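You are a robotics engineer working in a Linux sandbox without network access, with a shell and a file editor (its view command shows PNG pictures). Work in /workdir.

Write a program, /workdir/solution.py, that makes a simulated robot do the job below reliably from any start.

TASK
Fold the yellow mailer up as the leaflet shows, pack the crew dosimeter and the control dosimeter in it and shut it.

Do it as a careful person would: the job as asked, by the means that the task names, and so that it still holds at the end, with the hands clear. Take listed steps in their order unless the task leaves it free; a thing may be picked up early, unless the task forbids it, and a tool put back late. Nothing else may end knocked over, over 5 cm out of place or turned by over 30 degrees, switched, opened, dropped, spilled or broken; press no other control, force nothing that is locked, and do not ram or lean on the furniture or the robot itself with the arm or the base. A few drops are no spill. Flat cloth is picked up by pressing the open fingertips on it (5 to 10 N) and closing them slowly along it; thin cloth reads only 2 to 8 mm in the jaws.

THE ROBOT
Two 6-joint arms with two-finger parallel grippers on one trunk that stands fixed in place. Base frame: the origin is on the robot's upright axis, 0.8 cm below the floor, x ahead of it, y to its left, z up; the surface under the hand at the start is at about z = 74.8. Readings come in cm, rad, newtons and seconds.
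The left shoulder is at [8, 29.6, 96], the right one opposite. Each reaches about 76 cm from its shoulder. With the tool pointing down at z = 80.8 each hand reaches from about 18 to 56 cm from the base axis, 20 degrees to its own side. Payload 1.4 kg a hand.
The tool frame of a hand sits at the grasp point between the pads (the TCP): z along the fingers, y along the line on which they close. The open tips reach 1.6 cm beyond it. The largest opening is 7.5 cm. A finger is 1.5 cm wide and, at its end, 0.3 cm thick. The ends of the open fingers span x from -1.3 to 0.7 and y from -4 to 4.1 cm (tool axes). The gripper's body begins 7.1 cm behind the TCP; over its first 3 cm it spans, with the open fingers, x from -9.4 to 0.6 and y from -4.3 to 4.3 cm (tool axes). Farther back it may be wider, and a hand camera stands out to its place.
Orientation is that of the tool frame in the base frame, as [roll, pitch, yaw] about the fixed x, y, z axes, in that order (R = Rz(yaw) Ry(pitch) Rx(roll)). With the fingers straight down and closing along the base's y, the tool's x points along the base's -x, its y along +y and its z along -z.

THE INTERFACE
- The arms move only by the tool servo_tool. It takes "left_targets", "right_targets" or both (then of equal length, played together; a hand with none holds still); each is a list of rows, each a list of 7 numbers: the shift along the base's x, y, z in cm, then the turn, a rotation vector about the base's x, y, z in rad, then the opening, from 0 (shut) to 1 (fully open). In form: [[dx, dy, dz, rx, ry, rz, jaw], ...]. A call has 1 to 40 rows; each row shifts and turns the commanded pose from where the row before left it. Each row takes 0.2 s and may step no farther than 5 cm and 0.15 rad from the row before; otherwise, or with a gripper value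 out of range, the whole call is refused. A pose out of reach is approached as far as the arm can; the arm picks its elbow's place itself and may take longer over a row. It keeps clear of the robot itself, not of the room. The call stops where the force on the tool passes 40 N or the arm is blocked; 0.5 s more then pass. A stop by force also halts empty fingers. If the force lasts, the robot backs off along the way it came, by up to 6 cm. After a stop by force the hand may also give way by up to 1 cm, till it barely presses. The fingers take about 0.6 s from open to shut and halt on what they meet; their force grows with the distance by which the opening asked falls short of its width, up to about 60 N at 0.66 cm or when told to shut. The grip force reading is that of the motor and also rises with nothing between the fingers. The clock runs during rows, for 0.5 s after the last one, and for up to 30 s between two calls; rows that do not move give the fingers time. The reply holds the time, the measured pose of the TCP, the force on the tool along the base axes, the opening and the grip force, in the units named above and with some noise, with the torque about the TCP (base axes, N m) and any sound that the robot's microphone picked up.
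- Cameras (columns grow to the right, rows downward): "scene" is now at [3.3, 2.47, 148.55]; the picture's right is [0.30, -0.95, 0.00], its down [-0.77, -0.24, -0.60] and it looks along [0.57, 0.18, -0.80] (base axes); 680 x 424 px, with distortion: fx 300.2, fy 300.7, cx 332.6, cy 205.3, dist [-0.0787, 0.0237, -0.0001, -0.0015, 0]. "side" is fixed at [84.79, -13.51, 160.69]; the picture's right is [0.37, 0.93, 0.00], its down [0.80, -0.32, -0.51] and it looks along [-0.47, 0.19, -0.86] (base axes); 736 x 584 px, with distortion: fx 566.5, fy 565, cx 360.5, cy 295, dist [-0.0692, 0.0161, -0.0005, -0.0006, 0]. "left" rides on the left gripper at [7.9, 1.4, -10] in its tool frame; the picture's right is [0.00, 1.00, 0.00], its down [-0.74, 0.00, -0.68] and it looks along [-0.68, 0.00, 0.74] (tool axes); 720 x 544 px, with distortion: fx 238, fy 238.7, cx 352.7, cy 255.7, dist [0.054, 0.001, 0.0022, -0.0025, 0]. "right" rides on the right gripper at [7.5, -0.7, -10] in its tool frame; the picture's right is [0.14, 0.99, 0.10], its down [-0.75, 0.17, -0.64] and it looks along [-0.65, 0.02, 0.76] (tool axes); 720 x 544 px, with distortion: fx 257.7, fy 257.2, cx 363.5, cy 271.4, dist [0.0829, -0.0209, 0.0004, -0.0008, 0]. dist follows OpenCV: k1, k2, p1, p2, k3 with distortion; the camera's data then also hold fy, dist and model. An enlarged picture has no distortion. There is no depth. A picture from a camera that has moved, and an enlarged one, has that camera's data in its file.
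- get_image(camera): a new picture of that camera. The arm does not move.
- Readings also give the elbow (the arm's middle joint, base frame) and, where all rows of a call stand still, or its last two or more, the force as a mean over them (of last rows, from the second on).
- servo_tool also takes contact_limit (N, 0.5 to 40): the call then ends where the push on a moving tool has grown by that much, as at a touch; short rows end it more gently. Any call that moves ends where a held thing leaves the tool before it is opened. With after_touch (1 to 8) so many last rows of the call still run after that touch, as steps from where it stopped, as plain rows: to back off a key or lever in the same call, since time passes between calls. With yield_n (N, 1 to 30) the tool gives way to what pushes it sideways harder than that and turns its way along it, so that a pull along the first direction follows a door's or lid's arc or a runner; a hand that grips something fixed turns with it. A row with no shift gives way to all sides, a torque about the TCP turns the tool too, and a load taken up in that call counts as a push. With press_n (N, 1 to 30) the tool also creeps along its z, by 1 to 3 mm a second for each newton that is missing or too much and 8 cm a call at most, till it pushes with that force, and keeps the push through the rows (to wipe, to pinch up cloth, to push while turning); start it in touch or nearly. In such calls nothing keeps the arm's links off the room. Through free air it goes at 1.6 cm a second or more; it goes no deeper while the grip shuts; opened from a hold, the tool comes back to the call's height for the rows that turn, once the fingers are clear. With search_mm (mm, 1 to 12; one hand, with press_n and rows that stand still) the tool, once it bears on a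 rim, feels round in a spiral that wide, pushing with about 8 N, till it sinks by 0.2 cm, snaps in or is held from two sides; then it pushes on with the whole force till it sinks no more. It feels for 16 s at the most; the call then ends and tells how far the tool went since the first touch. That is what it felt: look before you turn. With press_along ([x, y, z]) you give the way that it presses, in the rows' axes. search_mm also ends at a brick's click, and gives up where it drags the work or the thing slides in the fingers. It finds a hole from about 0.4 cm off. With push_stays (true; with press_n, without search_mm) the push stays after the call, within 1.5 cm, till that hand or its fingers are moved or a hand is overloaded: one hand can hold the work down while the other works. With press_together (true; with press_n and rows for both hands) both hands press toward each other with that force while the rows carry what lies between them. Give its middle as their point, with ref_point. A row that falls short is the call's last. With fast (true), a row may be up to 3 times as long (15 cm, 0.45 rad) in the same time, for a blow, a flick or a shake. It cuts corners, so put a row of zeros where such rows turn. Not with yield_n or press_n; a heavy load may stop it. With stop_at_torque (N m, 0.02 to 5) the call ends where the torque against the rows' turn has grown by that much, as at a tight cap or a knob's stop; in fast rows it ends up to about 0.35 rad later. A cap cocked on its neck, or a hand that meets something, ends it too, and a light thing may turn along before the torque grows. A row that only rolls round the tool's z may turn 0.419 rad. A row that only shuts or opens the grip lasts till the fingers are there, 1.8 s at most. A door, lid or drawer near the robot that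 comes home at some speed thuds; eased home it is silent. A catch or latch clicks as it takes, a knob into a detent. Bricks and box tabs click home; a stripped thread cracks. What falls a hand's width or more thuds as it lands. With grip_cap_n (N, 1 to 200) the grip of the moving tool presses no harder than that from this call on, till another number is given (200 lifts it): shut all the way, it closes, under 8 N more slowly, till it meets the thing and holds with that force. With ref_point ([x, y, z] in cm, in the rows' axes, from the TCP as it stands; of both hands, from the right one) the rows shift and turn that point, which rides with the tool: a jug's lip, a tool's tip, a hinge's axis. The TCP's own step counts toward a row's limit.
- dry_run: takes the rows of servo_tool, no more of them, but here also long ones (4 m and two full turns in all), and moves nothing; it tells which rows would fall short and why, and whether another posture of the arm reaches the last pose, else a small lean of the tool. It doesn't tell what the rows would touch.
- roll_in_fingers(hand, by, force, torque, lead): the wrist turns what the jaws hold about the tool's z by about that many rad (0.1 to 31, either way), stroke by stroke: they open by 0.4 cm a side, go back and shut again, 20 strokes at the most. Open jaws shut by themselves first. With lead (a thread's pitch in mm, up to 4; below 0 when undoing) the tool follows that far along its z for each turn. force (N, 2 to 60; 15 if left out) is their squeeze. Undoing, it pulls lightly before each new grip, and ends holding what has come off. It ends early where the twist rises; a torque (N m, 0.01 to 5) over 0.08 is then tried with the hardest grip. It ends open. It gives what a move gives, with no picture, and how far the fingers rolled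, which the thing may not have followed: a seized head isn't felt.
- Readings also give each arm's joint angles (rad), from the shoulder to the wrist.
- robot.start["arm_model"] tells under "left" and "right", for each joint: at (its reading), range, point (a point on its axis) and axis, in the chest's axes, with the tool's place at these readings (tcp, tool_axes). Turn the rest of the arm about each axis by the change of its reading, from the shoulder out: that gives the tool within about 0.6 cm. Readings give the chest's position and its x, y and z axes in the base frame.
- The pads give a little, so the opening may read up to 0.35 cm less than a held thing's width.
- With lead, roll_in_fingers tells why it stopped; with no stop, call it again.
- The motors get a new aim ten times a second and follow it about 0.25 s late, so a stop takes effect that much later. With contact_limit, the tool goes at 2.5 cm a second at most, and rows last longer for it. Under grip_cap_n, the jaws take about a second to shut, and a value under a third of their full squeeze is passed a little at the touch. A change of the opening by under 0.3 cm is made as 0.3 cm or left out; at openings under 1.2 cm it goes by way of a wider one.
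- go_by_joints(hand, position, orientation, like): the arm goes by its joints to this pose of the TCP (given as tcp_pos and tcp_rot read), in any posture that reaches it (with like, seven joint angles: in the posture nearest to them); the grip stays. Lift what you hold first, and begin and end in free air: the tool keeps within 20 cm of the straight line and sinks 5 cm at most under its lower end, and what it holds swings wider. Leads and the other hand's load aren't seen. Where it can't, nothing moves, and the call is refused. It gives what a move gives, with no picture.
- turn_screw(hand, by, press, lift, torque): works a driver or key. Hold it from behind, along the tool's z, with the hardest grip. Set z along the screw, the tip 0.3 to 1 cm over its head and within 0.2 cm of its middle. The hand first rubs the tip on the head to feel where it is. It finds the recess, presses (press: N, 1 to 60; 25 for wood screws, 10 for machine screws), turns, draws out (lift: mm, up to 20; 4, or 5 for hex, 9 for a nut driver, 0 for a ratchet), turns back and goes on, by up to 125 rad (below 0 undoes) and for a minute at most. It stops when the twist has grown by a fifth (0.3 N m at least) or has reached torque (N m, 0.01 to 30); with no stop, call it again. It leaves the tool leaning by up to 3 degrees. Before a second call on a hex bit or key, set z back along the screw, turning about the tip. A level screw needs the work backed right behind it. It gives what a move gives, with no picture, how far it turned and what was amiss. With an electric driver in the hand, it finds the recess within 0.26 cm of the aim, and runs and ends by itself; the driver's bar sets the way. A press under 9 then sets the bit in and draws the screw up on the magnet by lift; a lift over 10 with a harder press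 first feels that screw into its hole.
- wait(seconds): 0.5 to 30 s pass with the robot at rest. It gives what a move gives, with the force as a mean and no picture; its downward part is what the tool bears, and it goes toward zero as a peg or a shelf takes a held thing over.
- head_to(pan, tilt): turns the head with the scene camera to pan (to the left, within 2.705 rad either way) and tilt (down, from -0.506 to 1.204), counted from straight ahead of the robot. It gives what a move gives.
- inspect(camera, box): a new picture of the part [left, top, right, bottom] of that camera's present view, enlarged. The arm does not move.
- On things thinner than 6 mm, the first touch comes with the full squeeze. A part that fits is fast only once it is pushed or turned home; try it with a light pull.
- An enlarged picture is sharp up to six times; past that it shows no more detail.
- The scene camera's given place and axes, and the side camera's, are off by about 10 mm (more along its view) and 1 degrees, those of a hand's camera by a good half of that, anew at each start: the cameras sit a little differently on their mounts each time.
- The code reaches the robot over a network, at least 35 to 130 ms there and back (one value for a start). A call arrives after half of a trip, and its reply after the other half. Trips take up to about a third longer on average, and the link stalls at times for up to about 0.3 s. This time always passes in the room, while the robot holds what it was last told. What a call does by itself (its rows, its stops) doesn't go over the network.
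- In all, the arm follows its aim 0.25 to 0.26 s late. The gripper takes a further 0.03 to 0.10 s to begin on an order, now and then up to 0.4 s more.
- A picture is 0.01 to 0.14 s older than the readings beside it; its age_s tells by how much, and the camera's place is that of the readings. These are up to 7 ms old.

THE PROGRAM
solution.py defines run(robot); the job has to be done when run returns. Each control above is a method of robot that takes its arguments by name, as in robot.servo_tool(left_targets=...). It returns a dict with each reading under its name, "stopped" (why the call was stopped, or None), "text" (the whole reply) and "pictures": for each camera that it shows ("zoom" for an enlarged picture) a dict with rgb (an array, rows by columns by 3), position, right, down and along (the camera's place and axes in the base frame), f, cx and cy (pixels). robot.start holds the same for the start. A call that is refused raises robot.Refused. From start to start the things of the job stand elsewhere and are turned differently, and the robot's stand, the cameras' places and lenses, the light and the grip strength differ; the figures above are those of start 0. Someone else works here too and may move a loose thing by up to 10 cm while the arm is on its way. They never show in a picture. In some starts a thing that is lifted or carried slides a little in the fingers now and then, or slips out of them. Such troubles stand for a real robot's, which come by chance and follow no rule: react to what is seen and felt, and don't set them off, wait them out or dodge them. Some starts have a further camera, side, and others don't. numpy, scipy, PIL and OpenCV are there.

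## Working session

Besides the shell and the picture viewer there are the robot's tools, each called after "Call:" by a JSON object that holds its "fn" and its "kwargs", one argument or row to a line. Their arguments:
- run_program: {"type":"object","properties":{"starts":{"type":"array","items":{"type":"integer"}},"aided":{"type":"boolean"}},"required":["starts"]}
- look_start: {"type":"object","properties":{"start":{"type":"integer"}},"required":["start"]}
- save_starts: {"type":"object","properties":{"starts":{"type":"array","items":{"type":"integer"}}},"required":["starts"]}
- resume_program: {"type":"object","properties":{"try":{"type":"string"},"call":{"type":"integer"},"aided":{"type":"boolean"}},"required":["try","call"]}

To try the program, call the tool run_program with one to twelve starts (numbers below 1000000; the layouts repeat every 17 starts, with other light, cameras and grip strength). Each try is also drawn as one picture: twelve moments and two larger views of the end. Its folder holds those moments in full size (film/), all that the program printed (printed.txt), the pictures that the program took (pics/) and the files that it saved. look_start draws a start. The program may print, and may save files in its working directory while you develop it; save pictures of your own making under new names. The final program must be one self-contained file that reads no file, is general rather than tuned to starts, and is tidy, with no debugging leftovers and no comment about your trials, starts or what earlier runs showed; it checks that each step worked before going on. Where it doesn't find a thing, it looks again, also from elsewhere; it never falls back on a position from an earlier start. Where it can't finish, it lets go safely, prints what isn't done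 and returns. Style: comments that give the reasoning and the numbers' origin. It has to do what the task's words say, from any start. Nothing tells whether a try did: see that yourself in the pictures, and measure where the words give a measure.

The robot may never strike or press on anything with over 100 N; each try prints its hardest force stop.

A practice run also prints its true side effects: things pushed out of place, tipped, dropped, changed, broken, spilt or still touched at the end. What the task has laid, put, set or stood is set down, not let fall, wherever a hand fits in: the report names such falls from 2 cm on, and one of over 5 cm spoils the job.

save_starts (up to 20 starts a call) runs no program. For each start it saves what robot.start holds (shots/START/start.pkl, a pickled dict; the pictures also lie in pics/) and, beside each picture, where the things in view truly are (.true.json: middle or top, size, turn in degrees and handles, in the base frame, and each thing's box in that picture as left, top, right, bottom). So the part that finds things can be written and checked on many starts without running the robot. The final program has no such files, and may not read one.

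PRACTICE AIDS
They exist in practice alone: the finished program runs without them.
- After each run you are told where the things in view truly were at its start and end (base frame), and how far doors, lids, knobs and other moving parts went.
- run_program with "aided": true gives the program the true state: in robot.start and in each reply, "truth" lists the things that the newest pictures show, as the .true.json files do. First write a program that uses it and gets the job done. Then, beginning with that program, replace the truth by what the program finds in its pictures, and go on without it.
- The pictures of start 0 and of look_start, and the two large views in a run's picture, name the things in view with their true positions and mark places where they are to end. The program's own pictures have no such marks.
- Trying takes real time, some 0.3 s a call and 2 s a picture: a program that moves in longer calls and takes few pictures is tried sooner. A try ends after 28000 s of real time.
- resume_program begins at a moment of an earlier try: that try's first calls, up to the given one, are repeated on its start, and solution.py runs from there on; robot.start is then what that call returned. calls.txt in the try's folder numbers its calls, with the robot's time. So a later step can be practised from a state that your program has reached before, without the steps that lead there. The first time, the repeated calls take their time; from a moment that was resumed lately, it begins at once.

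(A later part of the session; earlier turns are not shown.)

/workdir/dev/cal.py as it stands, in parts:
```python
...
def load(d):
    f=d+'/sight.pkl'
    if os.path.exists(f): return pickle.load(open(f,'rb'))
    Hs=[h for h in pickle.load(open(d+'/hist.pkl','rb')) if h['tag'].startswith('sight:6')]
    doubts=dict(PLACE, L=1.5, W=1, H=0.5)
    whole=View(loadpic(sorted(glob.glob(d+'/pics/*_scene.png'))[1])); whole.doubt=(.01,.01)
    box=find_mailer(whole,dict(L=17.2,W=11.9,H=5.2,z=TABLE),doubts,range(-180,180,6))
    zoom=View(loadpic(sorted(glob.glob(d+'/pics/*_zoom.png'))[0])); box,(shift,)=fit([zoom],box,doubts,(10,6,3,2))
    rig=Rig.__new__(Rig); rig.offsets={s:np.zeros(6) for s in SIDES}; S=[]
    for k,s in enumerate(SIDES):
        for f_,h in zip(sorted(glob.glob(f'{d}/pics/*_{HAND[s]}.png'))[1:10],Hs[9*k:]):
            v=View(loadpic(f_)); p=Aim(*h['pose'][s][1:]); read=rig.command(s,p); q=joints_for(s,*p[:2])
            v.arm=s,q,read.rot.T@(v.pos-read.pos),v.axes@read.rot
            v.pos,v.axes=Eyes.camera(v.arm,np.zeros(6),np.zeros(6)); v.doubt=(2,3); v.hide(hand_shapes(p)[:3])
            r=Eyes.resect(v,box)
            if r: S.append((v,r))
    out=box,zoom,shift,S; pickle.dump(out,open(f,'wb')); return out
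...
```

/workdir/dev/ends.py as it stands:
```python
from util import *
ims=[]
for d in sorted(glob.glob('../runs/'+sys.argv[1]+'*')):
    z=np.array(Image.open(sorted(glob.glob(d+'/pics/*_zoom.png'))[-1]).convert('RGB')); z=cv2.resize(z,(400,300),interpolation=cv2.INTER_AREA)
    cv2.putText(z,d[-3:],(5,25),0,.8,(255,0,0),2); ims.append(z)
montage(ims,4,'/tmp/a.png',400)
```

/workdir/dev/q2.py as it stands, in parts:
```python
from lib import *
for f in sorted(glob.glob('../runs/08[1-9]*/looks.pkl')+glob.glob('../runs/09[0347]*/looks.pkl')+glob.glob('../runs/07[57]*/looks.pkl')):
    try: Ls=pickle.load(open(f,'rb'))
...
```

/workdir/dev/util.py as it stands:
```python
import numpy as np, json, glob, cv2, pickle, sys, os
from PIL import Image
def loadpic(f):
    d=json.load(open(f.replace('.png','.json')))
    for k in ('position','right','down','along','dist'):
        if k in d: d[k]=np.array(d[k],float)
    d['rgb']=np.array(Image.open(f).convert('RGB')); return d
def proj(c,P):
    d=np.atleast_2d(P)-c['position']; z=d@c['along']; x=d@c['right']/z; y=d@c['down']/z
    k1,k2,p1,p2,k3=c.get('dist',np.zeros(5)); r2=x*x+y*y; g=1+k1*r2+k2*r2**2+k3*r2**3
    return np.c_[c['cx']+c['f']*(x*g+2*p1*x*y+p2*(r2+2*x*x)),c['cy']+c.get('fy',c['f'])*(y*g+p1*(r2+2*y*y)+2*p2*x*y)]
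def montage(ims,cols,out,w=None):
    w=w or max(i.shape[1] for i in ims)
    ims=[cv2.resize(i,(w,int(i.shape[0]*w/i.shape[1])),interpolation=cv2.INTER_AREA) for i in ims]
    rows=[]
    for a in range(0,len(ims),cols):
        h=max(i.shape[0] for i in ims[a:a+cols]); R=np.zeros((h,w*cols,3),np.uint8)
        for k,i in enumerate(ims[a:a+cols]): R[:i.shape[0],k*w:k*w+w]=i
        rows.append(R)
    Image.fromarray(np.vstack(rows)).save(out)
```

Call:
{"fn": "run_program", "kwargs": {
  "starts": [216,217,218,219,220,221,222,223,224,225,226,227]
}}

```text
start 216: the program ran to its end; ended at 695 s after 325 calls; force stops 0; side effects: none; picture: runs/099_start216/film.png
truly, at the start (base frame, cm): yellow mailer middle [46.7, -2.7, 73.8], turned 149.0 degrees; crew dosimeter middle [46.4, -32.5, 74.5], turned 29.0 degrees; yellow mailer inside top [46.5, -3.0, 73.9], turned 149.0 degrees; control dosimeter middle [44.5, 24.6, 74.5], turned 131.0 degrees; yellow mailer right inner wall middle [32.8, 5.7, 73.8], turned to 0.0 degrees (shut 90.0, open 0.0); yellow mailer right wall top middle [35.0, 4.3, 73.8], turned to 0.0 degrees (shut 90.0, open 0.0); yellow mailer right outer wall middle [37.2, 3.0, 73.8], turned to -0.0 degrees (shut 90.0, open 0.0); yellow mailer right front ear middle [41.4, 9.3, 73.8], turned to -0.0 degrees (shut 90.0, open 0.0); yellow mailer right back ear middle [33.6, -3.6, 73.8], turned to 0.0 degrees (shut 90.0, open 0.0); yellow mailer front wall middle [50.7, 3.8, 73.8], turned to 0.0 degrees (shut 90.0, open 0.0); yellow mailer right lid wing middle [30.5, -11.0, 73.8], turned to 0.0 degrees (shut 90.0, open 0.0); yellow mailer back wall middle [42.8, -9.3, 73.8], turned to -0.0 degrees (shut 90.0, open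 0.0); yellow mailer lid middle [38.9, -15.8, 73.8], turned to -0.0 degrees (shut 90.0, open 0.0); yellow mailer left front ear middle [59.9, -1.9, 73.8], turned to -0.0 degrees (shut 90.0, open 0.0); yellow mailer left outer wall middle [56.2, -8.5, 73.8], turned to -0.0 degrees (shut 90.0, open 0.0); yellow mailer tuck flap middle [35.1, -22.0, 73.8], turned to -0.0 degrees (shut 90.0, open 0.0)
truly, at the end (base frame, cm): yellow mailer middle [37.5, -0.6, 73.8], turned -92.0 degrees; crew dosimeter middle [38.1, -3.9, 74.7], turned -2.0 degrees; yellow mailer inside top [37.9, -0.6, 73.9], turned -92.0 degrees; control dosimeter middle [38.3, 2.2, 74.7], turned 178.0 degrees; yellow mailer left wall top middle [37.8, 7.9, 78.5], turned to 87.1 degrees (shut 90.0, open 0.0); yellow mailer left front ear middle [34.7, 8.0, 76.0], turned to 89.5 degrees (shut 90.0, open 0.0); yellow mailer right wall top middle [37.3, -9.1, 78.5], turned to 86.8 degrees (shut 90.0, open 0.0)
truly, parts that move: yellow mailer right inner wall turns from 90 (shut) to 0 (open) degrees: 0 at the start, 0 to 107.9 on the way, 93.2 at the end; yellow mailer right wall top turns from 90 (shut) to 0 (open) degrees: 0 at the start, 0 to 100.2 on the way, 86.8 at the end; yellow mailer right outer wall turns from 90 (shut) to 0 (open) degrees: -0 at the start, -0 to 90.6 on the way, 89.5 at the end; yellow mailer right front ear turns from 90 (shut) to 0 (open) degrees: -0 at the start, -0 to 161.7 on the way, 89.5 at the end; yellow mailer right back ear turns from 90 (shut) to 0 (open) degrees: 0 at the start, -9.4 to 144 on the way, 89.5 at the end; yellow mailer front wall turns from 90 (shut) to 0 (open) degrees: 0 at the start, 0 to 120.6 on the way, 88.9 at the end; yellow mailer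 right lid wing turns from 90 (shut) to 0 (open) degrees: 0 at the start, 0 to 150.5 on the way, 89.6 at the end; yellow mailer back wall turns from 90 (shut) to 0 (open) degrees: -0 at the start, -0.1 to 144.9 on the way, 91.6 at the end
The mailer is folded, packed and shut.

start 217: the program ran to its end; ended at 759 s after 341 calls; force stops 0; side effects: none; picture: runs/099_start217/film.png
truly, at the start (base frame, cm): yellow mailer middle [39.2, -14.1, 75.0], turned -97.0 degrees; crew dosimeter middle [53.0, -32.5, 75.8], turned -120.0 degrees; yellow mailer inside top [39.6, -14.1, 75.1], turned -97.0 degrees; control dosimeter middle [36.0, 25.2, 75.8], turned -134.0 degrees; yellow mailer left front ear middle [31.9, -1.9, 75.0], turned to -0.0 degrees (shut 90.0, open 0.0); yellow mailer left inner wall middle [41.4, 2.8, 75.0], turned to 0.0 degrees (shut 90.0, open 0.0); yellow mailer left wall top middle [41.0, 0.0, 75.0], turned to 0.0 degrees (shut 90.0, open 0.0); yellow mailer left outer wall middle [40.6, -2.8, 75.0], turned to 0.0 degrees (shut 90.0, open 0.0); yellow mailer front wall middle [30.4, -12.9, 75.0], turned to 0.0 degrees (shut 90.0, open 0.0); yellow mailer left back ear middle [49.3, -4.1, 75.0], turned to 0.0 degrees (shut 90.0, open 0.0); yellow mailer right inner wall middle [36.9, -31.0, 75.0], turned to 0.0 degrees (shut 90.0, open 0.0); yellow mailer right wall top middle [37.3, -28.1, 75.0], turned to 0.0 degrees (shut 90.0, open 0.0); yellow mailer right front ear middle [29.0, -24.0, 75.0], turned to -0.0 degrees (shut 90.0, open 0.0); yellow mailer back wall middle [48.0, -15.2, 75.0], turned to -0.0 degrees (shut 90.0, open 0.0); yellow mailer right outer wall middle [37.7, -25.3, 75.0], turned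 to 0.0 degrees (shut 90.0, open 0.0); yellow mailer left lid wing middle [58.2, -6.7, 75.0], turned to 0.0 degrees (shut 90.0, open 0.0)
truly, at the end (base frame, cm): yellow mailer middle [39.3, -1.3, 75.0], turned -91.0 degrees; crew dosimeter middle [39.9, -4.3, 76.0], turned 180.0 degrees; yellow mailer inside top [39.7, -1.3, 75.1], turned -91.0 degrees; yellow mailer left wall top middle [39.3, 7.1, 80.3], turned to 88.1 degrees (shut 90.0, open 0.0); yellow mailer left front ear middle [35.8, 7.1, 77.6], turned to 89.5 degrees (shut 90.0, open 0.0); yellow mailer left outer wall middle [39.3, 7.4, 77.7], turned to 89.5 degrees (shut 90.0, open 0.0); yellow mailer left inner wall middle [39.3, 6.9, 77.7], turned to 91.7 degrees (shut 90.0, open 0.0)
truly, parts that move: yellow mailer left front ear turns from 90 (shut) to 0 (open) degrees: -0 at the start, -0 to 162.2 on the way, 89.5 at the end; yellow mailer left inner wall turns from 90 (shut) to 0 (open) degrees: 0 at the start, 0 to 106.6 on the way, 91.7 at the end; yellow mailer left wall top turns from 90 (shut) to 0 (open) degrees: 0 at the start, 0 to 103.2 on the way, 88.1 at the end; yellow mailer left outer wall turns from 90 (shut) to 0 (open) degrees: 0 at the start, 0 to 90.5 on the way, 89.5 at the end; yellow mailer front wall turns from 90 (shut) to 0 (open) degrees: 0 at the start, 0 to 113.4 on the way, 89.4 at the end; yellow mailer left back ear turns from 90 (shut) to 0 (open) degrees: 0 at the start, -11.8 to 151.9 on the way, 89.6 at the end; yellow mailer right inner wall turns from 90 (shut) to 0 (open) degrees: 0 at the start, -0.4 to 105.2 on the way, 89.6 at the end; yellow mailer right wall top turns from 90 (shut) to 0 (open) degrees: 0 at the start, -1.6 to 103.1 on the way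, 89.7 at the end
The mailer is folded, packed and shut.

start 218: the program ran to its end; ended at 706 s after 330 calls; force stops 0; side effects: none; picture: runs/099_start218/film.png
truly, at the start (base frame, cm): yellow mailer middle [43.7, -9.5, 73.9], turned -57.0 degrees; crew dosimeter middle [67.0, -20.6, 74.6], turned -28.0 degrees; yellow mailer inside top [44.1, -9.3, 74.0], turned -57.0 degrees; control dosimeter middle [37.9, 23.4, 74.6], turned -160.0 degrees; yellow mailer front wall middle [36.5, -14.3, 73.9], turned to 0.0 degrees (shut 90.0, open 0.0); yellow mailer left inner wall middle [34.0, 5.3, 73.9], turned to 0.0 degrees (shut 90.0, open 0.0); yellow mailer right front ear middle [42.7, -23.6, 73.9], turned to -0.0 degrees (shut 90.0, open 0.0); yellow mailer left wall top middle [35.7, 2.8, 73.9], turned to 0.0 degrees (shut 90.0, open 0.0); yellow mailer left front ear middle [30.4, -4.8, 73.9], turned to -0.0 degrees (shut 90.0, open 0.0); yellow mailer left outer wall middle [37.3, 0.3, 73.9], turned to -0.0 degrees (shut 90.0, open 0.0); yellow mailer right outer wall middle [50.2, -19.3, 73.9], turned to -0.0 degrees (shut 90.0, open 0.0); yellow mailer left back ear middle [44.8, 4.6, 73.9], turned to 0.0 degrees (shut 90.0, open 0.0); yellow mailer right wall top middle [51.8, -21.8, 73.9], turned to 0.0 degrees (shut 90.0, open 0.0); yellow mailer right inner wall middle [53.5, -24.3, 73.9], turned to 0.0 degrees (shut 90.0, open 0.0); yellow mailer back wall middle [51.1, -4.7, 73.9], turned to -0.0 degrees (shut 90.0, open 0.0); yellow mailer right back ear middle [57.1, -14.2, 73.9], turned to 0.0 degrees (shut 90.0, open 0.0)
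truly, at the end (base frame, cm): yellow mailer middle [36.9, 1.2, 73.9], turned -84.0 degrees; crew dosimeter middle [38.6, -1.8, 74.8], turned 7.0 degrees; yellow mailer inside top [37.3, 1.2, 74.0], turned -84.0 degrees; yellow mailer left wall top middle [35.9, 9.8, 79.5], turned to 88.8 degrees (shut 90.0, open 0.0); yellow mailer right wall top middle [37.8, -7.4, 79.5], turned to 87.5 degrees (shut 90.0, open 0.0); yellow mailer left front ear middle [32.5, 9.4, 76.5], turned to 89.5 degrees (shut 90.0, open 0.0); yellow mailer left outer wall middle [35.9, 10.0, 76.7], turned to 89.5 degrees (shut 90.0, open 0.0)
truly, parts that move: yellow mailer front wall turns from 90 (shut) to 0 (open) degrees: 0 at the start, 0 to 113.4 on the way, 89.4 at the end; yellow mailer left inner wall turns from 90 (shut) to 0 (open) degrees: 0 at the start, 0 to 115.9 on the way, 90.4 at the end; yellow mailer right front ear turns from 90 (shut) to 0 (open) degrees: -0 at the start, -0 to 160.7 on the way, 89.5 at the end; yellow mailer left wall top turns from 90 (shut) to 0 (open) degrees: 0 at the start, 0 to 100.3 on the way, 88.8 at the end; yellow mailer left front ear turns from 90 (shut) to 0 (open) degrees: -0 at the start, -0 to 160.1 on the way, 89.5 at the end; yellow mailer left outer wall turns from 90 (shut) to 0 (open) degrees: -0 at the start, -0.5 to 90.4 on the way, 89.5 at the end; yellow mailer right outer wall turns from 90 (shut) to 0 (open) degrees: -0 at the start, -0 to 90.5 on the way, 89.5 at the end; yellow mailer left back ear turns from 90 (shut) to 0 (open) degrees: 0 at the start, -11.6 to 146.8 on the way, 89.5 at the end
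The mailer is folded, packed and shut.

start 219: the program ran to its end; ended at 687 s after 320 calls; force stops 0; side effects: none; picture: runs/099_start219/film.png
truly, at the start (base frame, cm): yellow mailer middle [52.3, -7.7, 74.0], turned 119.0 degrees; crew dosimeter middle [38.6, -32.8, 74.8], turned 124.0 degrees; yellow mailer inside top [52.0, -7.9, 74.1], turned 119.0 degrees; control dosimeter middle [65.8, 23.3, 74.8], turned -32.0 degrees; yellow mailer tuck flap middle [31.2, -19.3, 74.0], turned to -0.0 degrees (shut 90.0, open 0.0); yellow mailer lid middle [38.0, -15.6, 74.0], turned to -0.0 degrees (shut 90.0, open 0.0); yellow mailer left lid wing middle [42.4, -24.1, 74.0], turned to 0.0 degrees (shut 90.0, open 0.0); yellow mailer right lid wing middle [33.2, -7.2, 74.0], turned to 0.0 degrees (shut 90.0, open 0.0); yellow mailer back wall middle [45.1, -11.7, 74.0], turned to -0.0 degrees (shut 90.0, open 0.0); yellow mailer left back ear middle [50.4, -21.0, 74.0], turned to 0.0 degrees (shut 90.0, open 0.0); yellow mailer right back ear middle [40.0, -2.2, 74.0], turned to 0.0 degrees (shut 90.0, open 0.0); yellow mailer left outer wall middle [57.7, -17.5, 74.0], turned to -0.0 degrees (shut 90.0, open 0.0); yellow mailer left wall top middle [59.0, -20.0, 74.0], turned to 0.0 degrees (shut 90.0, open 0.0); yellow mailer left inner wall middle [60.3, -22.4, 74.0], turned to 0.0 degrees (shut 90.0, open 0.0); yellow mailer right outer wall middle [46.9, 2.1, 74.0], turned to -0.0 degrees (shut 90.0, open 0.0); yellow mailer right wall top middle [45.6, 4.5, 74.0], turned to 0.0 degrees (shut 90.0, open 0.0)
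truly, at the end (base frame, cm): yellow mailer middle [37.7, 0.1, 74.0], turned -89.0 degrees; yellow mailer inside top [38.1, 0.1, 74.1], turned -89.0 degrees; control dosimeter middle [38.5, 2.9, 75.0], turned 2.0 degrees; yellow mailer left wall top middle [37.6, 8.4, 79.2], turned to 87.0 degrees (shut 90.0, open 0.0); yellow mailer left front ear middle [34.4, 8.3, 76.5], turned to 89.5 degrees (shut 90.0, open 0.0); yellow mailer left outer wall middle [37.6, 8.6, 76.6], turned to 89.5 degrees (shut 90.0, open 0.0); yellow mailer right wall top middle [37.9, -8.3, 79.2], turned to 86.6 degrees (shut 90.0, open 0.0)
truly, parts that move: yellow mailer tuck flap turns from 90 (shut) to 0 (open) degrees: -0 at the start, -18.9 to 134.9 on the way, 88.4 at the end; yellow mailer lid turns from 90 (shut) to 0 (open) degrees: -0 at the start, -36.7 to 91.1 on the way, 91.1 at the end; yellow mailer left lid wing turns from 90 (shut) to 0 (open) degrees: 0 at the start, 0 to 151.5 on the way, 90.2 at the end; yellow mailer right lid wing turns from 90 (shut) to 0 (open) degrees: 0 at the start, 0 to 154 on the way, 91.6 at the end; yellow mailer back wall turns from 90 (shut) to 0 (open) degrees: -0 at the start, -0.1 to 145.1 on the way, 91 at the end; yellow mailer left back ear turns from 90 (shut) to 0 (open) degrees: 0 at the start, -9.7 to 144.4 on the way, 89.5 at the end; yellow mailer right back ear turns from 90 (shut) to 0 (open) degrees: 0 at the start, -9.7 to 145.5 on the way, 89.5 at the end; yellow mailer left outer wall turns from 90 (shut) to 0 (open) degrees: -0 at the start, -0 to 90.6 on the way, 89.5 at the end
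The mailer is folded, packed and shut.

start 220: the program ran to its end; ended at 733 s after 341 calls; force stops 0; side effects: none; picture: runs/099_start220/film.png
truly, at the start (base frame, cm): yellow mailer middle [46.5, -12.4, 73.5], turned -72.0 degrees; crew dosimeter middle [57.0, 13.3, 74.3], turned 167.0 degrees; yellow mailer inside top [46.9, -12.2, 73.6], turned -72.0 degrees; control dosimeter middle [61.3, -36.4, 74.3], turned 0.0 degrees; yellow mailer right front ear middle [41.9, -26.0, 73.5], turned to -0.0 degrees (shut 90.0, open 0.0)
truly, at the end (base frame, cm): yellow mailer middle [42.5, -0.3, 73.5], turned -86.0 degrees; crew dosimeter middle [43.7, 2.7, 74.5], turned -177.0 degrees; yellow mailer inside top [42.9, -0.2, 73.6], turned -86.0 degrees; control dosimeter middle [43.7, -3.2, 74.5], turned 3.0 degrees
truly, parts that move: yellow mailer right front ear turns from 90 (shut) to 0 (open) degrees: -0 at the start, -0 to 162 on the way, 89.5 at the end; yellow mailer right inner wall turns from 90 (shut) to 0 (open) degrees: 0 at the start, 0 to 119.8 on the way, 92.2 at the end; yellow mailer right wall top turns from 90 (shut) to 0 (open) degrees: 0 at the start, 0 to 103.2 on the way, 87.8 at the end; yellow mailer right outer wall turns from 90 (shut) to 0 (open) degrees: 0 at the start, 0 to 90.4 on the way, 89.6 at the end; yellow mailer front wall turns from 90 (shut) to 0 (open) degrees: 0 at the start, 0 to 113.3 on the way, 89.4 at the end; yellow mailer left inner wall turns from 90 (shut) to 0 (open) degrees: 0 at the start, 0 to 115.6 on the way, 90.7 at the end; yellow mailer left wall top turns from 90 (shut) to 0 (open) degrees: 0 at the start, -0.1 to 103.1 on the way, 89.1 at the end; yellow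 mailer left outer wall turns from 90 (shut) to 0 (open) degrees: -0 at the start, -2.1 to 90.4 on the way, 89.5 at the end
The mailer is folded, packed and shut.

start 221: the program ran to its end; ended at 708 s after 336 calls; force stops 0; side effects: none; picture: runs/099_start221/film.png
truly, at the start (base frame, cm): yellow mailer middle [38.9, 10.6, 74.9], turned -24.0 degrees; crew dosimeter middle [29.8, 34.0, 75.7], turned -125.0 degrees; yellow mailer inside top [39.1, 11.0, 75.0], turned -24.0 degrees; control dosimeter middle [36.5, -17.2, 75.7], turned 42.0 degrees; yellow mailer front wall middle [35.5, 3.0, 74.9], turned to 0.0 degrees (shut 90.0, open 0.0); yellow mailer left front ear middle [24.8, 7.9, 74.9], turned to -0.0 degrees (shut 90.0, open 0.0); yellow mailer left back ear middle [31.5, 22.9, 74.9], turned to 0.0 degrees (shut 90.0, open 0.0); yellow mailer left outer wall middle [28.0, 15.5, 74.9], turned to -0.0 degrees (shut 90.0, open 0.0); yellow mailer left lid wing middle [36.2, 30.3, 74.9], turned to 0.0 degrees (shut 90.0, open 0.0); yellow mailer left wall top middle [25.5, 16.6, 74.9], turned to 0.0 degrees (shut 90.0, open 0.0); yellow mailer left inner wall middle [23.1, 17.7, 74.9], turned to 0.0 degrees (shut 90.0, open 0.0); yellow mailer back wall middle [42.3, 18.3, 74.9], turned to -0.0 degrees (shut 90.0, open 0.0); yellow mailer lid middle [45.7, 25.8, 74.9], turned to -0.0 degrees (shut 90.0, open 0.0); yellow mailer right front ear middle [46.3, -1.7, 74.9], turned to -0.0 degrees (shut 90.0, open 0.0); yellow mailer tuck flap middle [48.9, 33.1, 74.9], turned to -0.0 degrees (shut 90.0, open 0.0); yellow mailer right outer wall middle [49.8, 5.8, 74.9], turned to 0.0 degrees (shut 90.0, open 0.0)
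truly, at the end (base frame, cm): yellow mailer middle [38.1, 0.9, 74.9], turned -86.0 degrees; crew dosimeter middle [39.2, 3.8, 75.9], turned -180.0 degrees; control dosimeter middle [39.7, -1.7, 75.9], turned 3.0 degrees; yellow mailer left wall top middle [37.5, 10.1, 79.8], turned to 87.2 degrees (shut 90.0, open 0.0); yellow mailer left front ear middle [34.1, 9.8, 77.2], turned to 89.5 degrees (shut 90.0, open 0.0); yellow mailer left outer wall middle [37.4, 10.3, 77.4], turned to 89.5 degrees (shut 90.0, open 0.0); yellow mailer right front ear middle [35.4, -8.5, 77.2], turned to 89.5 degrees (shut 90.0, open 0.0); yellow mailer left inner wall middle [37.5, 9.8, 77.4], turned to 92.0 degrees (shut 90.0, open 0.0); yellow mailer right wall top middle [38.8, -8.3, 79.8], turned to 87.4 degrees (shut 90.0, open 0.0); yellow mailer left lid wing middle [37.3, 9.4, 77.8], turned to 90.8 degrees (shut 90.0, open 0.0); yellow mailer left back ear middle [40.7, 10.3, 77.1], turned to 89.5 degrees (shut 90.0, open 0.0); yellow mailer right outer wall middle [38.8, -8.5, 77.4], turned to 89.5 degrees (shut 90.0, open 0.0)
truly, parts that move: yellow mailer front wall turns from 90 (shut) to 0 (open) degrees: 0 at the start, -0.7 to 113.1 on the way, 89 at the end; yellow mailer left front ear turns from 90 (shut) to 0 (open) degrees: -0 at the start, -0 to 167.1 on the way, 89.5 at the end; yellow mailer left back ear turns from 90 (shut) to 0 (open) degrees: 0 at the start, -8.3 to 150.9 on the way, 89.5 at the end; yellow mailer left outer wall turns from 90 (shut) to 0 (open) degrees: -0 at the start, -0 to 90.6 on the way, 89.5 at the end; yellow mailer left lid wing turns from 90 (shut) to 0 (open) degrees: 0 at the start, -0.3 to 152.4 on the way, 90.8 at the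 end; yellow mailer left wall top turns from 90 (shut) to 0 (open) degrees: 0 at the start, 0 to 103.1 on the way, 87.2 at the end; yellow mailer left inner wall turns from 90 (shut) to 0 (open) degrees: 0 at the start, 0 to 112.4 on the way, 92 at the end; yellow mailer back wall turns from 90 (shut) to 0 (open) degrees: -0 at the start, -0 to 144.4 on the way, 91.5 at the end
The mailer is folded, packed and shut.

start 222: the program ran to its end; ended at 703 s after 322 calls; force stops 0; side effects: none; picture: runs/099_start222/film.png
truly, at the start (base frame, cm): yellow mailer middle [34.0, 6.8, 74.6], turned 158.0 degrees; crew dosimeter middle [48.6, 28.5, 75.5], turned -20.0 degrees; yellow mailer inside top [33.8, 6.4, 74.7], turned 158.0 degrees; control dosimeter middle [38.6, -32.6, 75.5], turned -73.0 degrees; yellow mailer tuck flap middle [24.5, -17.0, 74.6], turned to -0.0 degrees (shut 90.0, open 0.0); yellow mailer right front ear middle [27.6, 18.5, 74.6], turned to -0.0 degrees (shut 90.0, open 0.0); yellow mailer left lid wing middle [36.0, -12.9, 74.6], turned to 0.0 degrees (shut 90.0, open 0.0); yellow mailer lid middle [27.6, -9.3, 74.6], turned to -0.0 degrees (shut 90.0, open 0.0); yellow mailer front wall middle [37.1, 14.8, 74.6], turned to 0.0 degrees (shut 90.0, open 0.0); yellow mailer right inner wall middle [18.6, 12.9, 74.6], turned to -0.0 degrees (shut 90.0, open 0.0); yellow mailer right wall top middle [21.3, 11.8, 74.6], turned to -0.0 degrees (shut 90.0, open 0.0); leaflet middle [62.1, -19.5, 87.8], turned -105.0 degrees; yellow mailer right outer wall middle [24.0, 10.7, 74.6], turned to -0.0 degrees (shut 90.0, open 0.0); yellow mailer right lid wing middle [19.0, -6.2, 74.6], turned to 0.0 degrees (shut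 90.0, open 0.0)
truly, at the end (base frame, cm): yellow mailer middle [36.5, 0.4, 74.6], turned -89.0 degrees; crew dosimeter middle [37.6, 3.1, 75.7], turned 1.0 degrees; yellow mailer inside top [36.9, 0.4, 74.7], turned -89.0 degrees; control dosimeter middle [37.1, -2.9, 75.7], turned 2.0 degrees; yellow mailer left wall top middle [36.4, 8.0, 80.2], turned to 88.4 degrees (shut 90.0, open 0.0); yellow mailer left front ear middle [33.0, 8.0, 77.3], turned to 89.5 degrees (shut 90.0, open 0.0); yellow mailer left outer wall middle [36.4, 8.3, 77.4], turned to 89.5 degrees (shut 90.0, open 0.0); yellow mailer right wall top middle [36.7, -7.3, 80.2], turned to 87.6 degrees (shut 90.0, open 0.0)
truly, parts that move: yellow mailer tuck flap turns from 90 (shut) to 0 (open) degrees: -0 at the start, -17.7 to 136.5 on the way, 88 at the end; yellow mailer right front ear turns from 90 (shut) to 0 (open) degrees: -0 at the start, -0 to 159.2 on the way, 89.5 at the end; yellow mailer left lid wing turns from 90 (shut) to 0 (open) degrees: 0 at the start, -0.2 to 158.3 on the way, 94.4 at the end; yellow mailer lid turns from 90 (shut) to 0 (open) degrees: -0 at the start, -39.2 to 91.5 on the way, 91.5 at the end; yellow mailer front wall turns from 90 (shut) to 0 (open) degrees: 0 at the start, 0 to 121.3 on the way, 89.4 at the end; yellow mailer right inner wall turns from 90 (shut) to 0 (open) degrees: -0 at the start, -0.1 to 110.3 on the way, 92.4 at the end; yellow mailer right wall top turns from 90 (shut) to 0 (open) degrees: -0 at the start, -0.7 to 103.4 on the way, 87.6 at the end; yellow mailer right outer wall turns from 90 (shut) to 0 (open) degrees: -0 at the start, -0 to 90.5 on the way, 89.5 at the end
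The mailer is folded, packed and shut.

start 223: the program ran to its end; ended at 730 s after 345 calls; force stops 0; side effects: none; picture: runs/099_start223/film.png
truly, at the start (base frame, cm): yellow mailer middle [41.5, 1.8, 74.5], turned -86.0 degrees; crew dosimeter middle [55.3, 28.2, 75.4], turned -135.0 degrees; yellow mailer inside top [42.0, 1.9, 74.6], turned -86.0 degrees; control dosimeter middle [35.5, -31.3, 75.4], turned 84.0 degrees; yellow mailer right front ear middle [33.3, -9.5, 74.5], turned to -0.0 degrees (shut 90.0, open 0.0); yellow mailer front wall middle [32.5, 1.3, 74.5], turned to 0.0 degrees (shut 90.0, open 0.0); yellow mailer right outer wall middle [42.2, -9.0, 74.5], turned to 0.0 degrees (shut 90.0, open 0.0); yellow mailer right wall top middle [42.4, -11.8, 74.5], turned to 0.0 degrees (shut 90.0, open 0.0); yellow mailer right inner wall middle [42.6, -14.6, 74.5], turned to 0.0 degrees (shut 90.0, open 0.0); yellow mailer left front ear middle [32.0, 12.0, 74.5], turned to -0.0 degrees (shut 90.0, open 0.0); yellow mailer right back ear middle [51.1, -8.4, 74.5], turned to 0.0 degrees (shut 90.0, open 0.0); yellow mailer left outer wall middle [40.9, 12.6, 74.5], turned to 0.0 degrees (shut 90.0, open 0.0); yellow mailer back wall middle [50.6, 2.4, 74.5], turned to -0.0 degrees (shut 90.0, open 0.0); yellow mailer left wall top middle [40.7, 15.5, 74.5], turned to 0.0 degrees (shut 90.0, open 0.0); yellow mailer left inner wall middle [40.5, 18.2, 74.5], turned to 0.0 degrees (shut 90.0, open 0.0); yellow mailer left back ear middle [49.7, 13.2, 74.5], turned to 0.0 degrees (shut 90.0, open 0.0)
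truly, at the end (base frame, cm): yellow mailer middle [39.2, 0.1, 74.5], turned -88.0 degrees; crew dosimeter middle [41.1, 3.1, 75.6], turned -179.0 degrees; yellow mailer inside top [39.7, 0.1, 74.6], turned -88.0 degrees; control dosimeter middle [41.2, -2.7, 75.6], turned 2.0 degrees; yellow mailer left wall top middle [38.9, 8.1, 79.7], turned to 87.5 degrees (shut 90.0, open 0.0); yellow mailer left front ear middle [35.3, 7.9, 77.0], turned to 89.6 degrees (shut 90.0, open 0.0)
truly, parts that move: yellow mailer right front ear turns from 90 (shut) to 0 (open) degrees: -0 at the start, -0 to 168.3 on the way, 89.6 at the end; yellow mailer front wall turns from 90 (shut) to 0 (open) degrees: 0 at the start, 0 to 121 on the way, 89.4 at the end; yellow mailer right outer wall turns from 90 (shut) to 0 (open) degrees: 0 at the start, 0 to 90.5 on the way, 89.5 at the end; yellow mailer right wall top turns from 90 (shut) to 0 (open) degrees: 0 at the start, 0 to 103 on the way, 89.1 at the end; yellow mailer right inner wall turns from 90 (shut) to 0 (open) degrees: 0 at the start, 0 to 105.9 on the way, 90.6 at the end; yellow mailer left front ear turns from 90 (shut) to 0 (open) degrees: -0 at the start, -0 to 165.1 on the way, 89.6 at the end; yellow mailer right back ear turns from 90 (shut) to 0 (open) degrees: 0 at the start, -9.5 to 149.7 on the way, 89.6 at the end; yellow mailer left outer wall turns from 90 (shut) to 0 (open) degrees: 0 at the start, -1.7 to 90.6 on the way, 89.5 at the end
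The mailer is folded, packed and shut.

start 224: the program ran to its end; ended at 749 s after 356 calls; force stops 0; side effects: none; picture: runs/099_start224/film.png
truly, at the start (base frame, cm): yellow mailer middle [50.0, 9.0, 74.8], turned 88.0 degrees; crew dosimeter middle [52.1, 33.3, 75.6], turned -22.0 degrees; yellow mailer inside top [49.6, 9.0, 74.9], turned 88.0 degrees; control dosimeter middle [45.7, -19.1, 75.6], turned 24.0 degrees; yellow mailer right lid wing middle [33.9, 19.7, 74.8], turned to 0.0 degrees (shut 90.0, open 0.0); yellow mailer right back ear middle [42.4, 20.7, 74.8], turned to 0.0 degrees (shut 90.0, open 0.0); yellow mailer right inner wall middle [50.6, 25.9, 74.8], turned to 0.0 degrees (shut 90.0, open 0.0)
truly, at the end (base frame, cm): yellow mailer middle [38.0, 0.2, 74.8], turned -91.0 degrees; crew dosimeter middle [37.7, 3.1, 75.8], turned -1.0 degrees; yellow mailer inside top [38.4, 0.1, 74.9], turned -91.0 degrees; control dosimeter middle [39.2, -2.8, 75.8], turned 0.0 degrees; yellow mailer right wall top middle [37.9, -8.8, 79.7], turned to 87.3 degrees (shut 90.0, open 0.0); yellow mailer right front ear middle [34.6, -8.7, 77.2], turned to 89.5 degrees (shut 90.0, open 0.0); yellow mailer left wall top middle [38.1, 9.1, 79.7], turned to 87.8 degrees (shut 90.0, open 0.0); yellow mailer left front ear middle [34.8, 9.1, 77.2], turned to 89.5 degrees (shut 90.0, open 0.0); yellow mailer right outer wall middle [37.9, -9.0, 77.3], turned to 89.5 degrees (shut 90.0, open 0.0)
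truly, parts that move: yellow mailer right lid wing turns from 90 (shut) to 0 (open) degrees: 0 at the start, 0 to 152 on the way, 90.3 at the end; yellow mailer right back ear turns from 90 (shut) to 0 (open) degrees: 0 at the start, -9.5 to 145.7 on the way, 89.5 at the end; yellow mailer right inner wall turns from 90 (shut) to 0 (open) degrees: 0 at the start, 0 to 109.8 on the way, 92.7 at the end; yellow mailer right wall top turns from 90 (shut) to 0 (open) degrees: 0 at the start, 0 to 103.1 on the way, 87.3 at the end; yellow mailer right outer wall turns from 90 (shut) to 0 (open) degrees: -0 at the start, -0 to 90.6 on the way, 89.5 at the end; yellow mailer tuck flap turns from 90 (shut) to 0 (open) degrees: -0 at the start, -16.9 to 130.3 on the way, 88.8 at the end; yellow mailer lid turns from 90 (shut) to 0 (open) degrees: -0 at the start, -37.8 to 90.7 on the way, 90.7 at the end; yellow mailer back wall turns from 90 (shut) to 0 (open) degrees: -0 at the start, -0.1 to 144.9 on the way, 91.4 at the end
The mailer is folded, packed and shut.

start 225: the program ran to its end; ended at 680 s after 316 calls; force stops 0; side effects: none; picture: runs/099_start225/film.png
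truly, at the start (base frame, cm): yellow mailer middle [34.5, 8.2, 73.1], turned 167.0 degrees; crew dosimeter middle [39.2, 33.5, 74.0], turned 178.0 degrees; yellow mailer inside top [34.4, 7.7, 73.2], turned 167.0 degrees; control dosimeter middle [24.7, -35.6, 74.0], turned 143.0 degrees; yellow mailer left lid wing middle [39.1, -12.0, 73.1], turned to 0.0 degrees (shut 90.0, open 0.0); yellow mailer lid middle [30.3, -9.6, 73.1], turned to 0.0 degrees (shut 90.0, open 0.0); yellow mailer tuck flap middle [28.3, -18.1, 73.1], turned to -0.0 degrees (shut 90.0, open 0.0); yellow mailer left back ear middle [42.5, -3.0, 73.1], turned to 0.0 degrees (shut 90.0, open 0.0); yellow mailer back wall middle [32.4, -0.8, 73.1], turned to -0.0 degrees (shut 90.0, open 0.0); yellow mailer right lid wing middle [21.3, -7.8, 73.1], turned to 0.0 degrees (shut 90.0, open 0.0); yellow mailer right front ear middle [26.5, 19.3, 73.1], turned to -0.0 degrees (shut 90.0, open 0.0); yellow mailer right outer wall middle [24.1, 10.6, 73.1], turned to -0.0 degrees (shut 90.0, open 0.0); yellow mailer front wall middle [36.6, 17.1, 73.1], turned to 0.0 degrees (shut 90.0, open 0.0); yellow mailer right wall top middle [21.1, 11.3, 73.1], turned to -0.0 degrees (shut 90.0, open 0.0); yellow mailer left outer wall middle [44.8, 5.7, 73.1], turned to 0.0 degrees (shut 90.0, open 0.0); yellow mailer right inner wall middle [18.2, 12.0, 73.1], turned to -0.0 degrees (shut 90.0, open 0.0)
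truly, at the end (base frame, cm): yellow mailer middle [38.6, 1.3, 73.1], turned -87.0 degrees; crew dosimeter middle [39.7, 4.2, 74.2], turned -179.0 degrees; yellow mailer inside top [39.0, 1.3, 73.2], turned -87.0 degrees; control dosimeter middle [40.2, -1.6, 74.2], turned -177.0 degrees
truly, parts that move: yellow mailer left lid wing turns from 90 (shut) to 0 (open) degrees: 0 at the start, -0.1 to 158.1 on the way, 94.2 at the end; yellow mailer lid turns from 90 (shut) to 0 (open) degrees: 0 at the start, -37.5 to 91.5 on the way, 91.5 at the end; yellow mailer tuck flap turns from 90 (shut) to 0 (open) degrees: -0 at the start, -16.4 to 144.9 on the way, 88 at the end; yellow mailer left back ear turns from 90 (shut) to 0 (open) degrees: 0 at the start, -17.4 to 151.3 on the way, 89.6 at the end; yellow mailer back wall turns from 90 (shut) to 0 (open) degrees: -0 at the start, -0 to 148.1 on the way, 90.4 at the end; yellow mailer right lid wing turns from 90 (shut) to 0 (open) degrees: 0 at the start, 0 to 163.9 on the way, 97.3 at the end; yellow mailer right front ear turns from 90 (shut) to 0 (open) degrees: -0 at the start, -0 to 168.2 on the way, 89.6 at the end; yellow mailer right outer wall turns from 90 (shut) to 0 (open) degrees: -0 at the start, -0 to 90.4 on the way, 89.5 at the end
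The mailer is folded, packed and shut.

start 226: the program ran to its end; ended at 724 s after 343 calls; force stops 0; side effects: none; picture: runs/099_start226/film.png
truly, at the start (base frame, cm): yellow mailer middle [35.9, 5.3, 74.4], turned -90.0 degrees; crew dosimeter middle [42.8, -28.7, 75.2], turned 54.0 degrees; yellow mailer inside top [36.3, 5.3, 74.5], turned -90.0 degrees; control dosimeter middle [41.0, 36.2, 75.2], turned -145.0 degrees; yellow mailer right inner wall middle [36.0, -11.5, 74.4], turned to 0.0 degrees (shut 90.0, open 0.0); yellow mailer right wall top middle [36.0, -8.7, 74.4], turned to 0.0 degrees (shut 90.0, open 0.0); yellow mailer right outer wall middle [36.0, -5.8, 74.4], turned to -0.0 degrees (shut 90.0, open 0.0); yellow mailer right front ear middle [28.0, -5.4, 74.4], turned to -0.0 degrees (shut 90.0, open 0.0); yellow mailer right back ear middle [43.9, -5.4, 74.4], turned to 0.0 degrees (shut 90.0, open 0.0); yellow mailer front wall middle [27.9, 5.2, 74.4], turned to 0.0 degrees (shut 90.0, open 0.0); yellow mailer back wall middle [44.0, 5.3, 74.4], turned to -0.0 degrees (shut 90.0, open 0.0); yellow mailer right lid wing middle [52.3, -4.2, 74.4], turned to 0.0 degrees (shut 90.0, open 0.0); yellow mailer lid middle [52.0, 5.3, 74.4], turned to -0.0 degrees (shut 90.0, open 0.0); yellow mailer left front ear middle [27.9, 15.9, 74.4], turned to -0.0 degrees (shut 90.0, open 0.0); yellow mailer left outer wall middle [35.9, 16.4, 74.4], turned to -0.0 degrees (shut 90.0, open 0.0); yellow mailer left back ear middle [43.8, 15.9, 74.4], turned to 0.0 degrees (shut 90.0, open 0.0)
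truly, at the end (base frame, cm): yellow mailer middle [38.5, 0.6, 74.4], turned -87.0 degrees; crew dosimeter middle [39.2, -2.2, 75.4], turned 6.0 degrees; yellow mailer inside top [38.8, 0.7, 74.5], turned -87.0 degrees; control dosimeter middle [39.1, 3.4, 75.4], turned -177.0 degrees; yellow mailer right wall top middle [38.9, -7.6, 79.6], turned to 87.9 degrees (shut 90.0, open 0.0); yellow mailer right front ear middle [35.8, -7.8, 76.9], turned to 89.5 degrees (shut 90.0, open 0.0); yellow mailer left wall top middle [38.0, 8.9, 79.6], turned to 88.4 degrees (shut 90.0, open 0.0)
truly, parts that move: yellow mailer right inner wall turns from 90 (shut) to 0 (open) degrees: 0 at the start, 0 to 106.6 on the way, 92 at the end; yellow mailer right wall top turns from 90 (shut) to 0 (open) degrees: 0 at the start, 0 to 103.5 on the way, 87.9 at the end; yellow mailer right outer wall turns from 90 (shut) to 0 (open) degrees: -0 at the start, -0 to 90.6 on the way, 89.5 at the end; yellow mailer right front ear turns from 90 (shut) to 0 (open) degrees: -0 at the start, -0 to 162.9 on the way, 89.5 at the end; yellow mailer right back ear turns from 90 (shut) to 0 (open) degrees: 0 at the start, -9.4 to 143 on the way, 89.5 at the end; yellow mailer front wall turns from 90 (shut) to 0 (open) degrees: 0 at the start, 0 to 113.8 on the way, 89.1 at the end; yellow mailer back wall turns from 90 (shut) to 0 (open) degrees: -0 at the start, -0 to 145.1 on the way, 91.4 at the end; yellow mailer right lid wing turns from 90 (shut) to 0 (open) degrees: 0 at the start, 0 to 154.2 on the way, 91.9 at the end
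The mailer is folded, packed and shut.

start 227: the program ran to its end; ended at 691 s after 328 calls; force stops 0; side effects: none; picture: runs/099_start227/film.png
truly, at the start (base frame, cm): yellow mailer middle [38.7, -3.1, 73.4], turned -80.0 degrees; crew dosimeter middle [51.8, 21.9, 74.2], turned 178.0 degrees; yellow mailer inside top [39.2, -3.1, 73.5], turned -80.0 degrees; control dosimeter middle [52.6, -33.0, 74.2], turned 44.0 degrees; yellow mailer left inner wall middle [35.8, 13.0, 73.4], turned to 0.0 degrees (shut 90.0, open 0.0); yellow mailer right inner wall middle [41.6, -19.2, 73.4], turned to 0.0 degrees (shut 90.0, open 0.0); yellow mailer right front ear middle [32.0, -15.4, 73.4], turned to -0.0 degrees (shut 90.0, open 0.0); yellow mailer right wall top middle [41.1, -16.6, 73.4], turned to 0.0 degrees (shut 90.0, open 0.0); yellow mailer left wall top middle [36.3, 10.3, 73.4], turned to 0.0 degrees (shut 90.0, open 0.0)
truly, at the end (base frame, cm): yellow mailer middle [38.0, -0.5, 73.4], turned -88.0 degrees; crew dosimeter middle [40.0, 2.2, 74.4], turned -177.0 degrees; yellow mailer inside top [38.5, -0.5, 73.5], turned -88.0 degrees; control dosimeter middle [40.0, -3.3, 74.4], turned 2.0 degrees
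truly, parts that move: yellow mailer left inner wall turns from 90 (shut) to 0 (open) degrees: 0 at the start, -0.7 to 106.1 on the way, 89.5 at the end; yellow mailer right inner wall turns from 90 (shut) to 0 (open) degrees: 0 at the start, 0 to 109 on the way, 92.8 at the end; yellow mailer right front ear turns from 90 (shut) to 0 (open) degrees: -0 at the start, -0 to 162.7 on the way, 89.6 at the end; yellow mailer right wall top turns from 90 (shut) to 0 (open) degrees: 0 at the start, 0 to 102.5 on the way, 87.1 at the end; yellow mailer left wall top turns from 90 (shut) to 0 (open) degrees: 0 at the start, -0.9 to 102.2 on the way, 89.7 at the end; yellow mailer right outer wall turns from 90 (shut) to 0 (open) degrees: 0 at the start, 0 to 90.5 on the way, 89.5 at the end; yellow mailer left outer wall turns from 90 (shut) to 0 (open) degrees: 0 at the start, 0 to 90.5 on the way, 89.5 at the end; yellow mailer left front ear turns from 90 (shut) to 0 (open) degrees: -0 at the start, -0 to 160.4 on the way, 89.6 at the end
The mailer is folded, packed and shut.
```

```bash
cd /workdir/dev; python3 ends.py 099; df -h /workdir | tail -1
```

```text
/dev/vda        252G  4.5G   77G   6% /
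```

View /tmp/a.png

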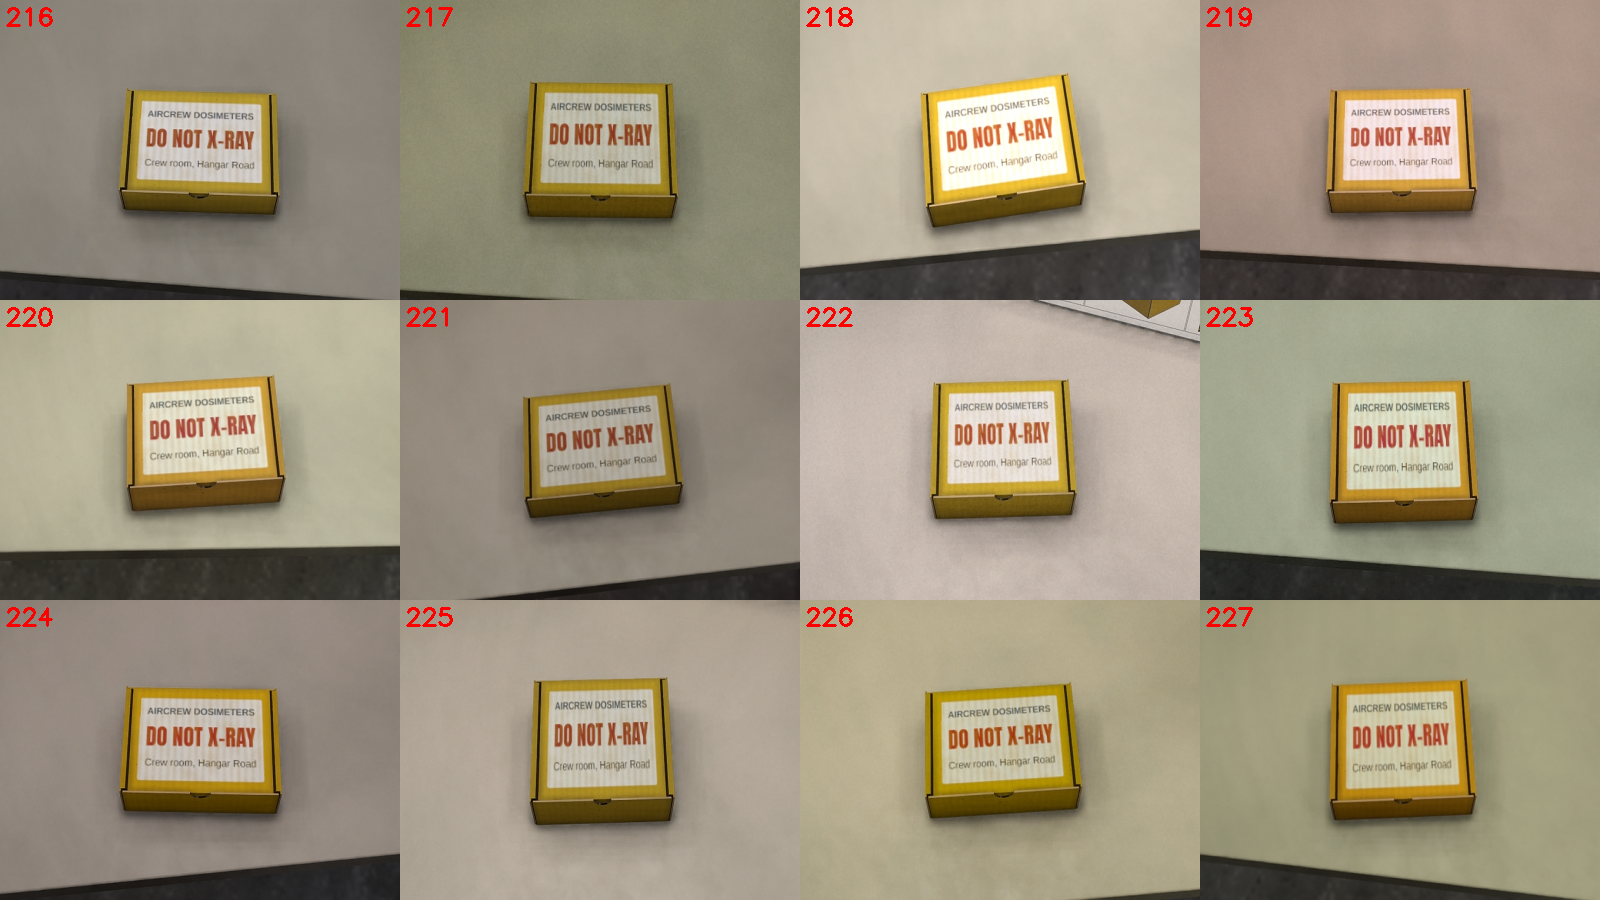

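```bash
cd /workdir/dev; cat > contents.py <<'E'
from util import *
ims=[]
for d in sorted(glob.glob('../runs/'+sys.argv[1]+'*')):
    z=np.array(Image.open(sorted(glob.glob(d+'/pics/*_zoom.png'))[-int(sys.argv[2])]).convert('RGB')); z=cv2.resize(z,(400,300),interpolation=cv2.INTER_AREA)
    cv2.putText(z,d[-3:],(5,25),0,.8,(255,0,0),2); ims.append(z)
montage(ims,4,'/tmp/a.png',400)
E
python3 contents.py 099 9
```

```text
--
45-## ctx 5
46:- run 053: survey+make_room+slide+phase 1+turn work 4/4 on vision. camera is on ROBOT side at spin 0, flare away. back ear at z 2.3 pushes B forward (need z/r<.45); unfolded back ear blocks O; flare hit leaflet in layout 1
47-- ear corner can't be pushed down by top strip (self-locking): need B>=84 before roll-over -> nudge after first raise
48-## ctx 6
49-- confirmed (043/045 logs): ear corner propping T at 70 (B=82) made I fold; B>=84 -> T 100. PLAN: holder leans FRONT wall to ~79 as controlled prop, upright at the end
```

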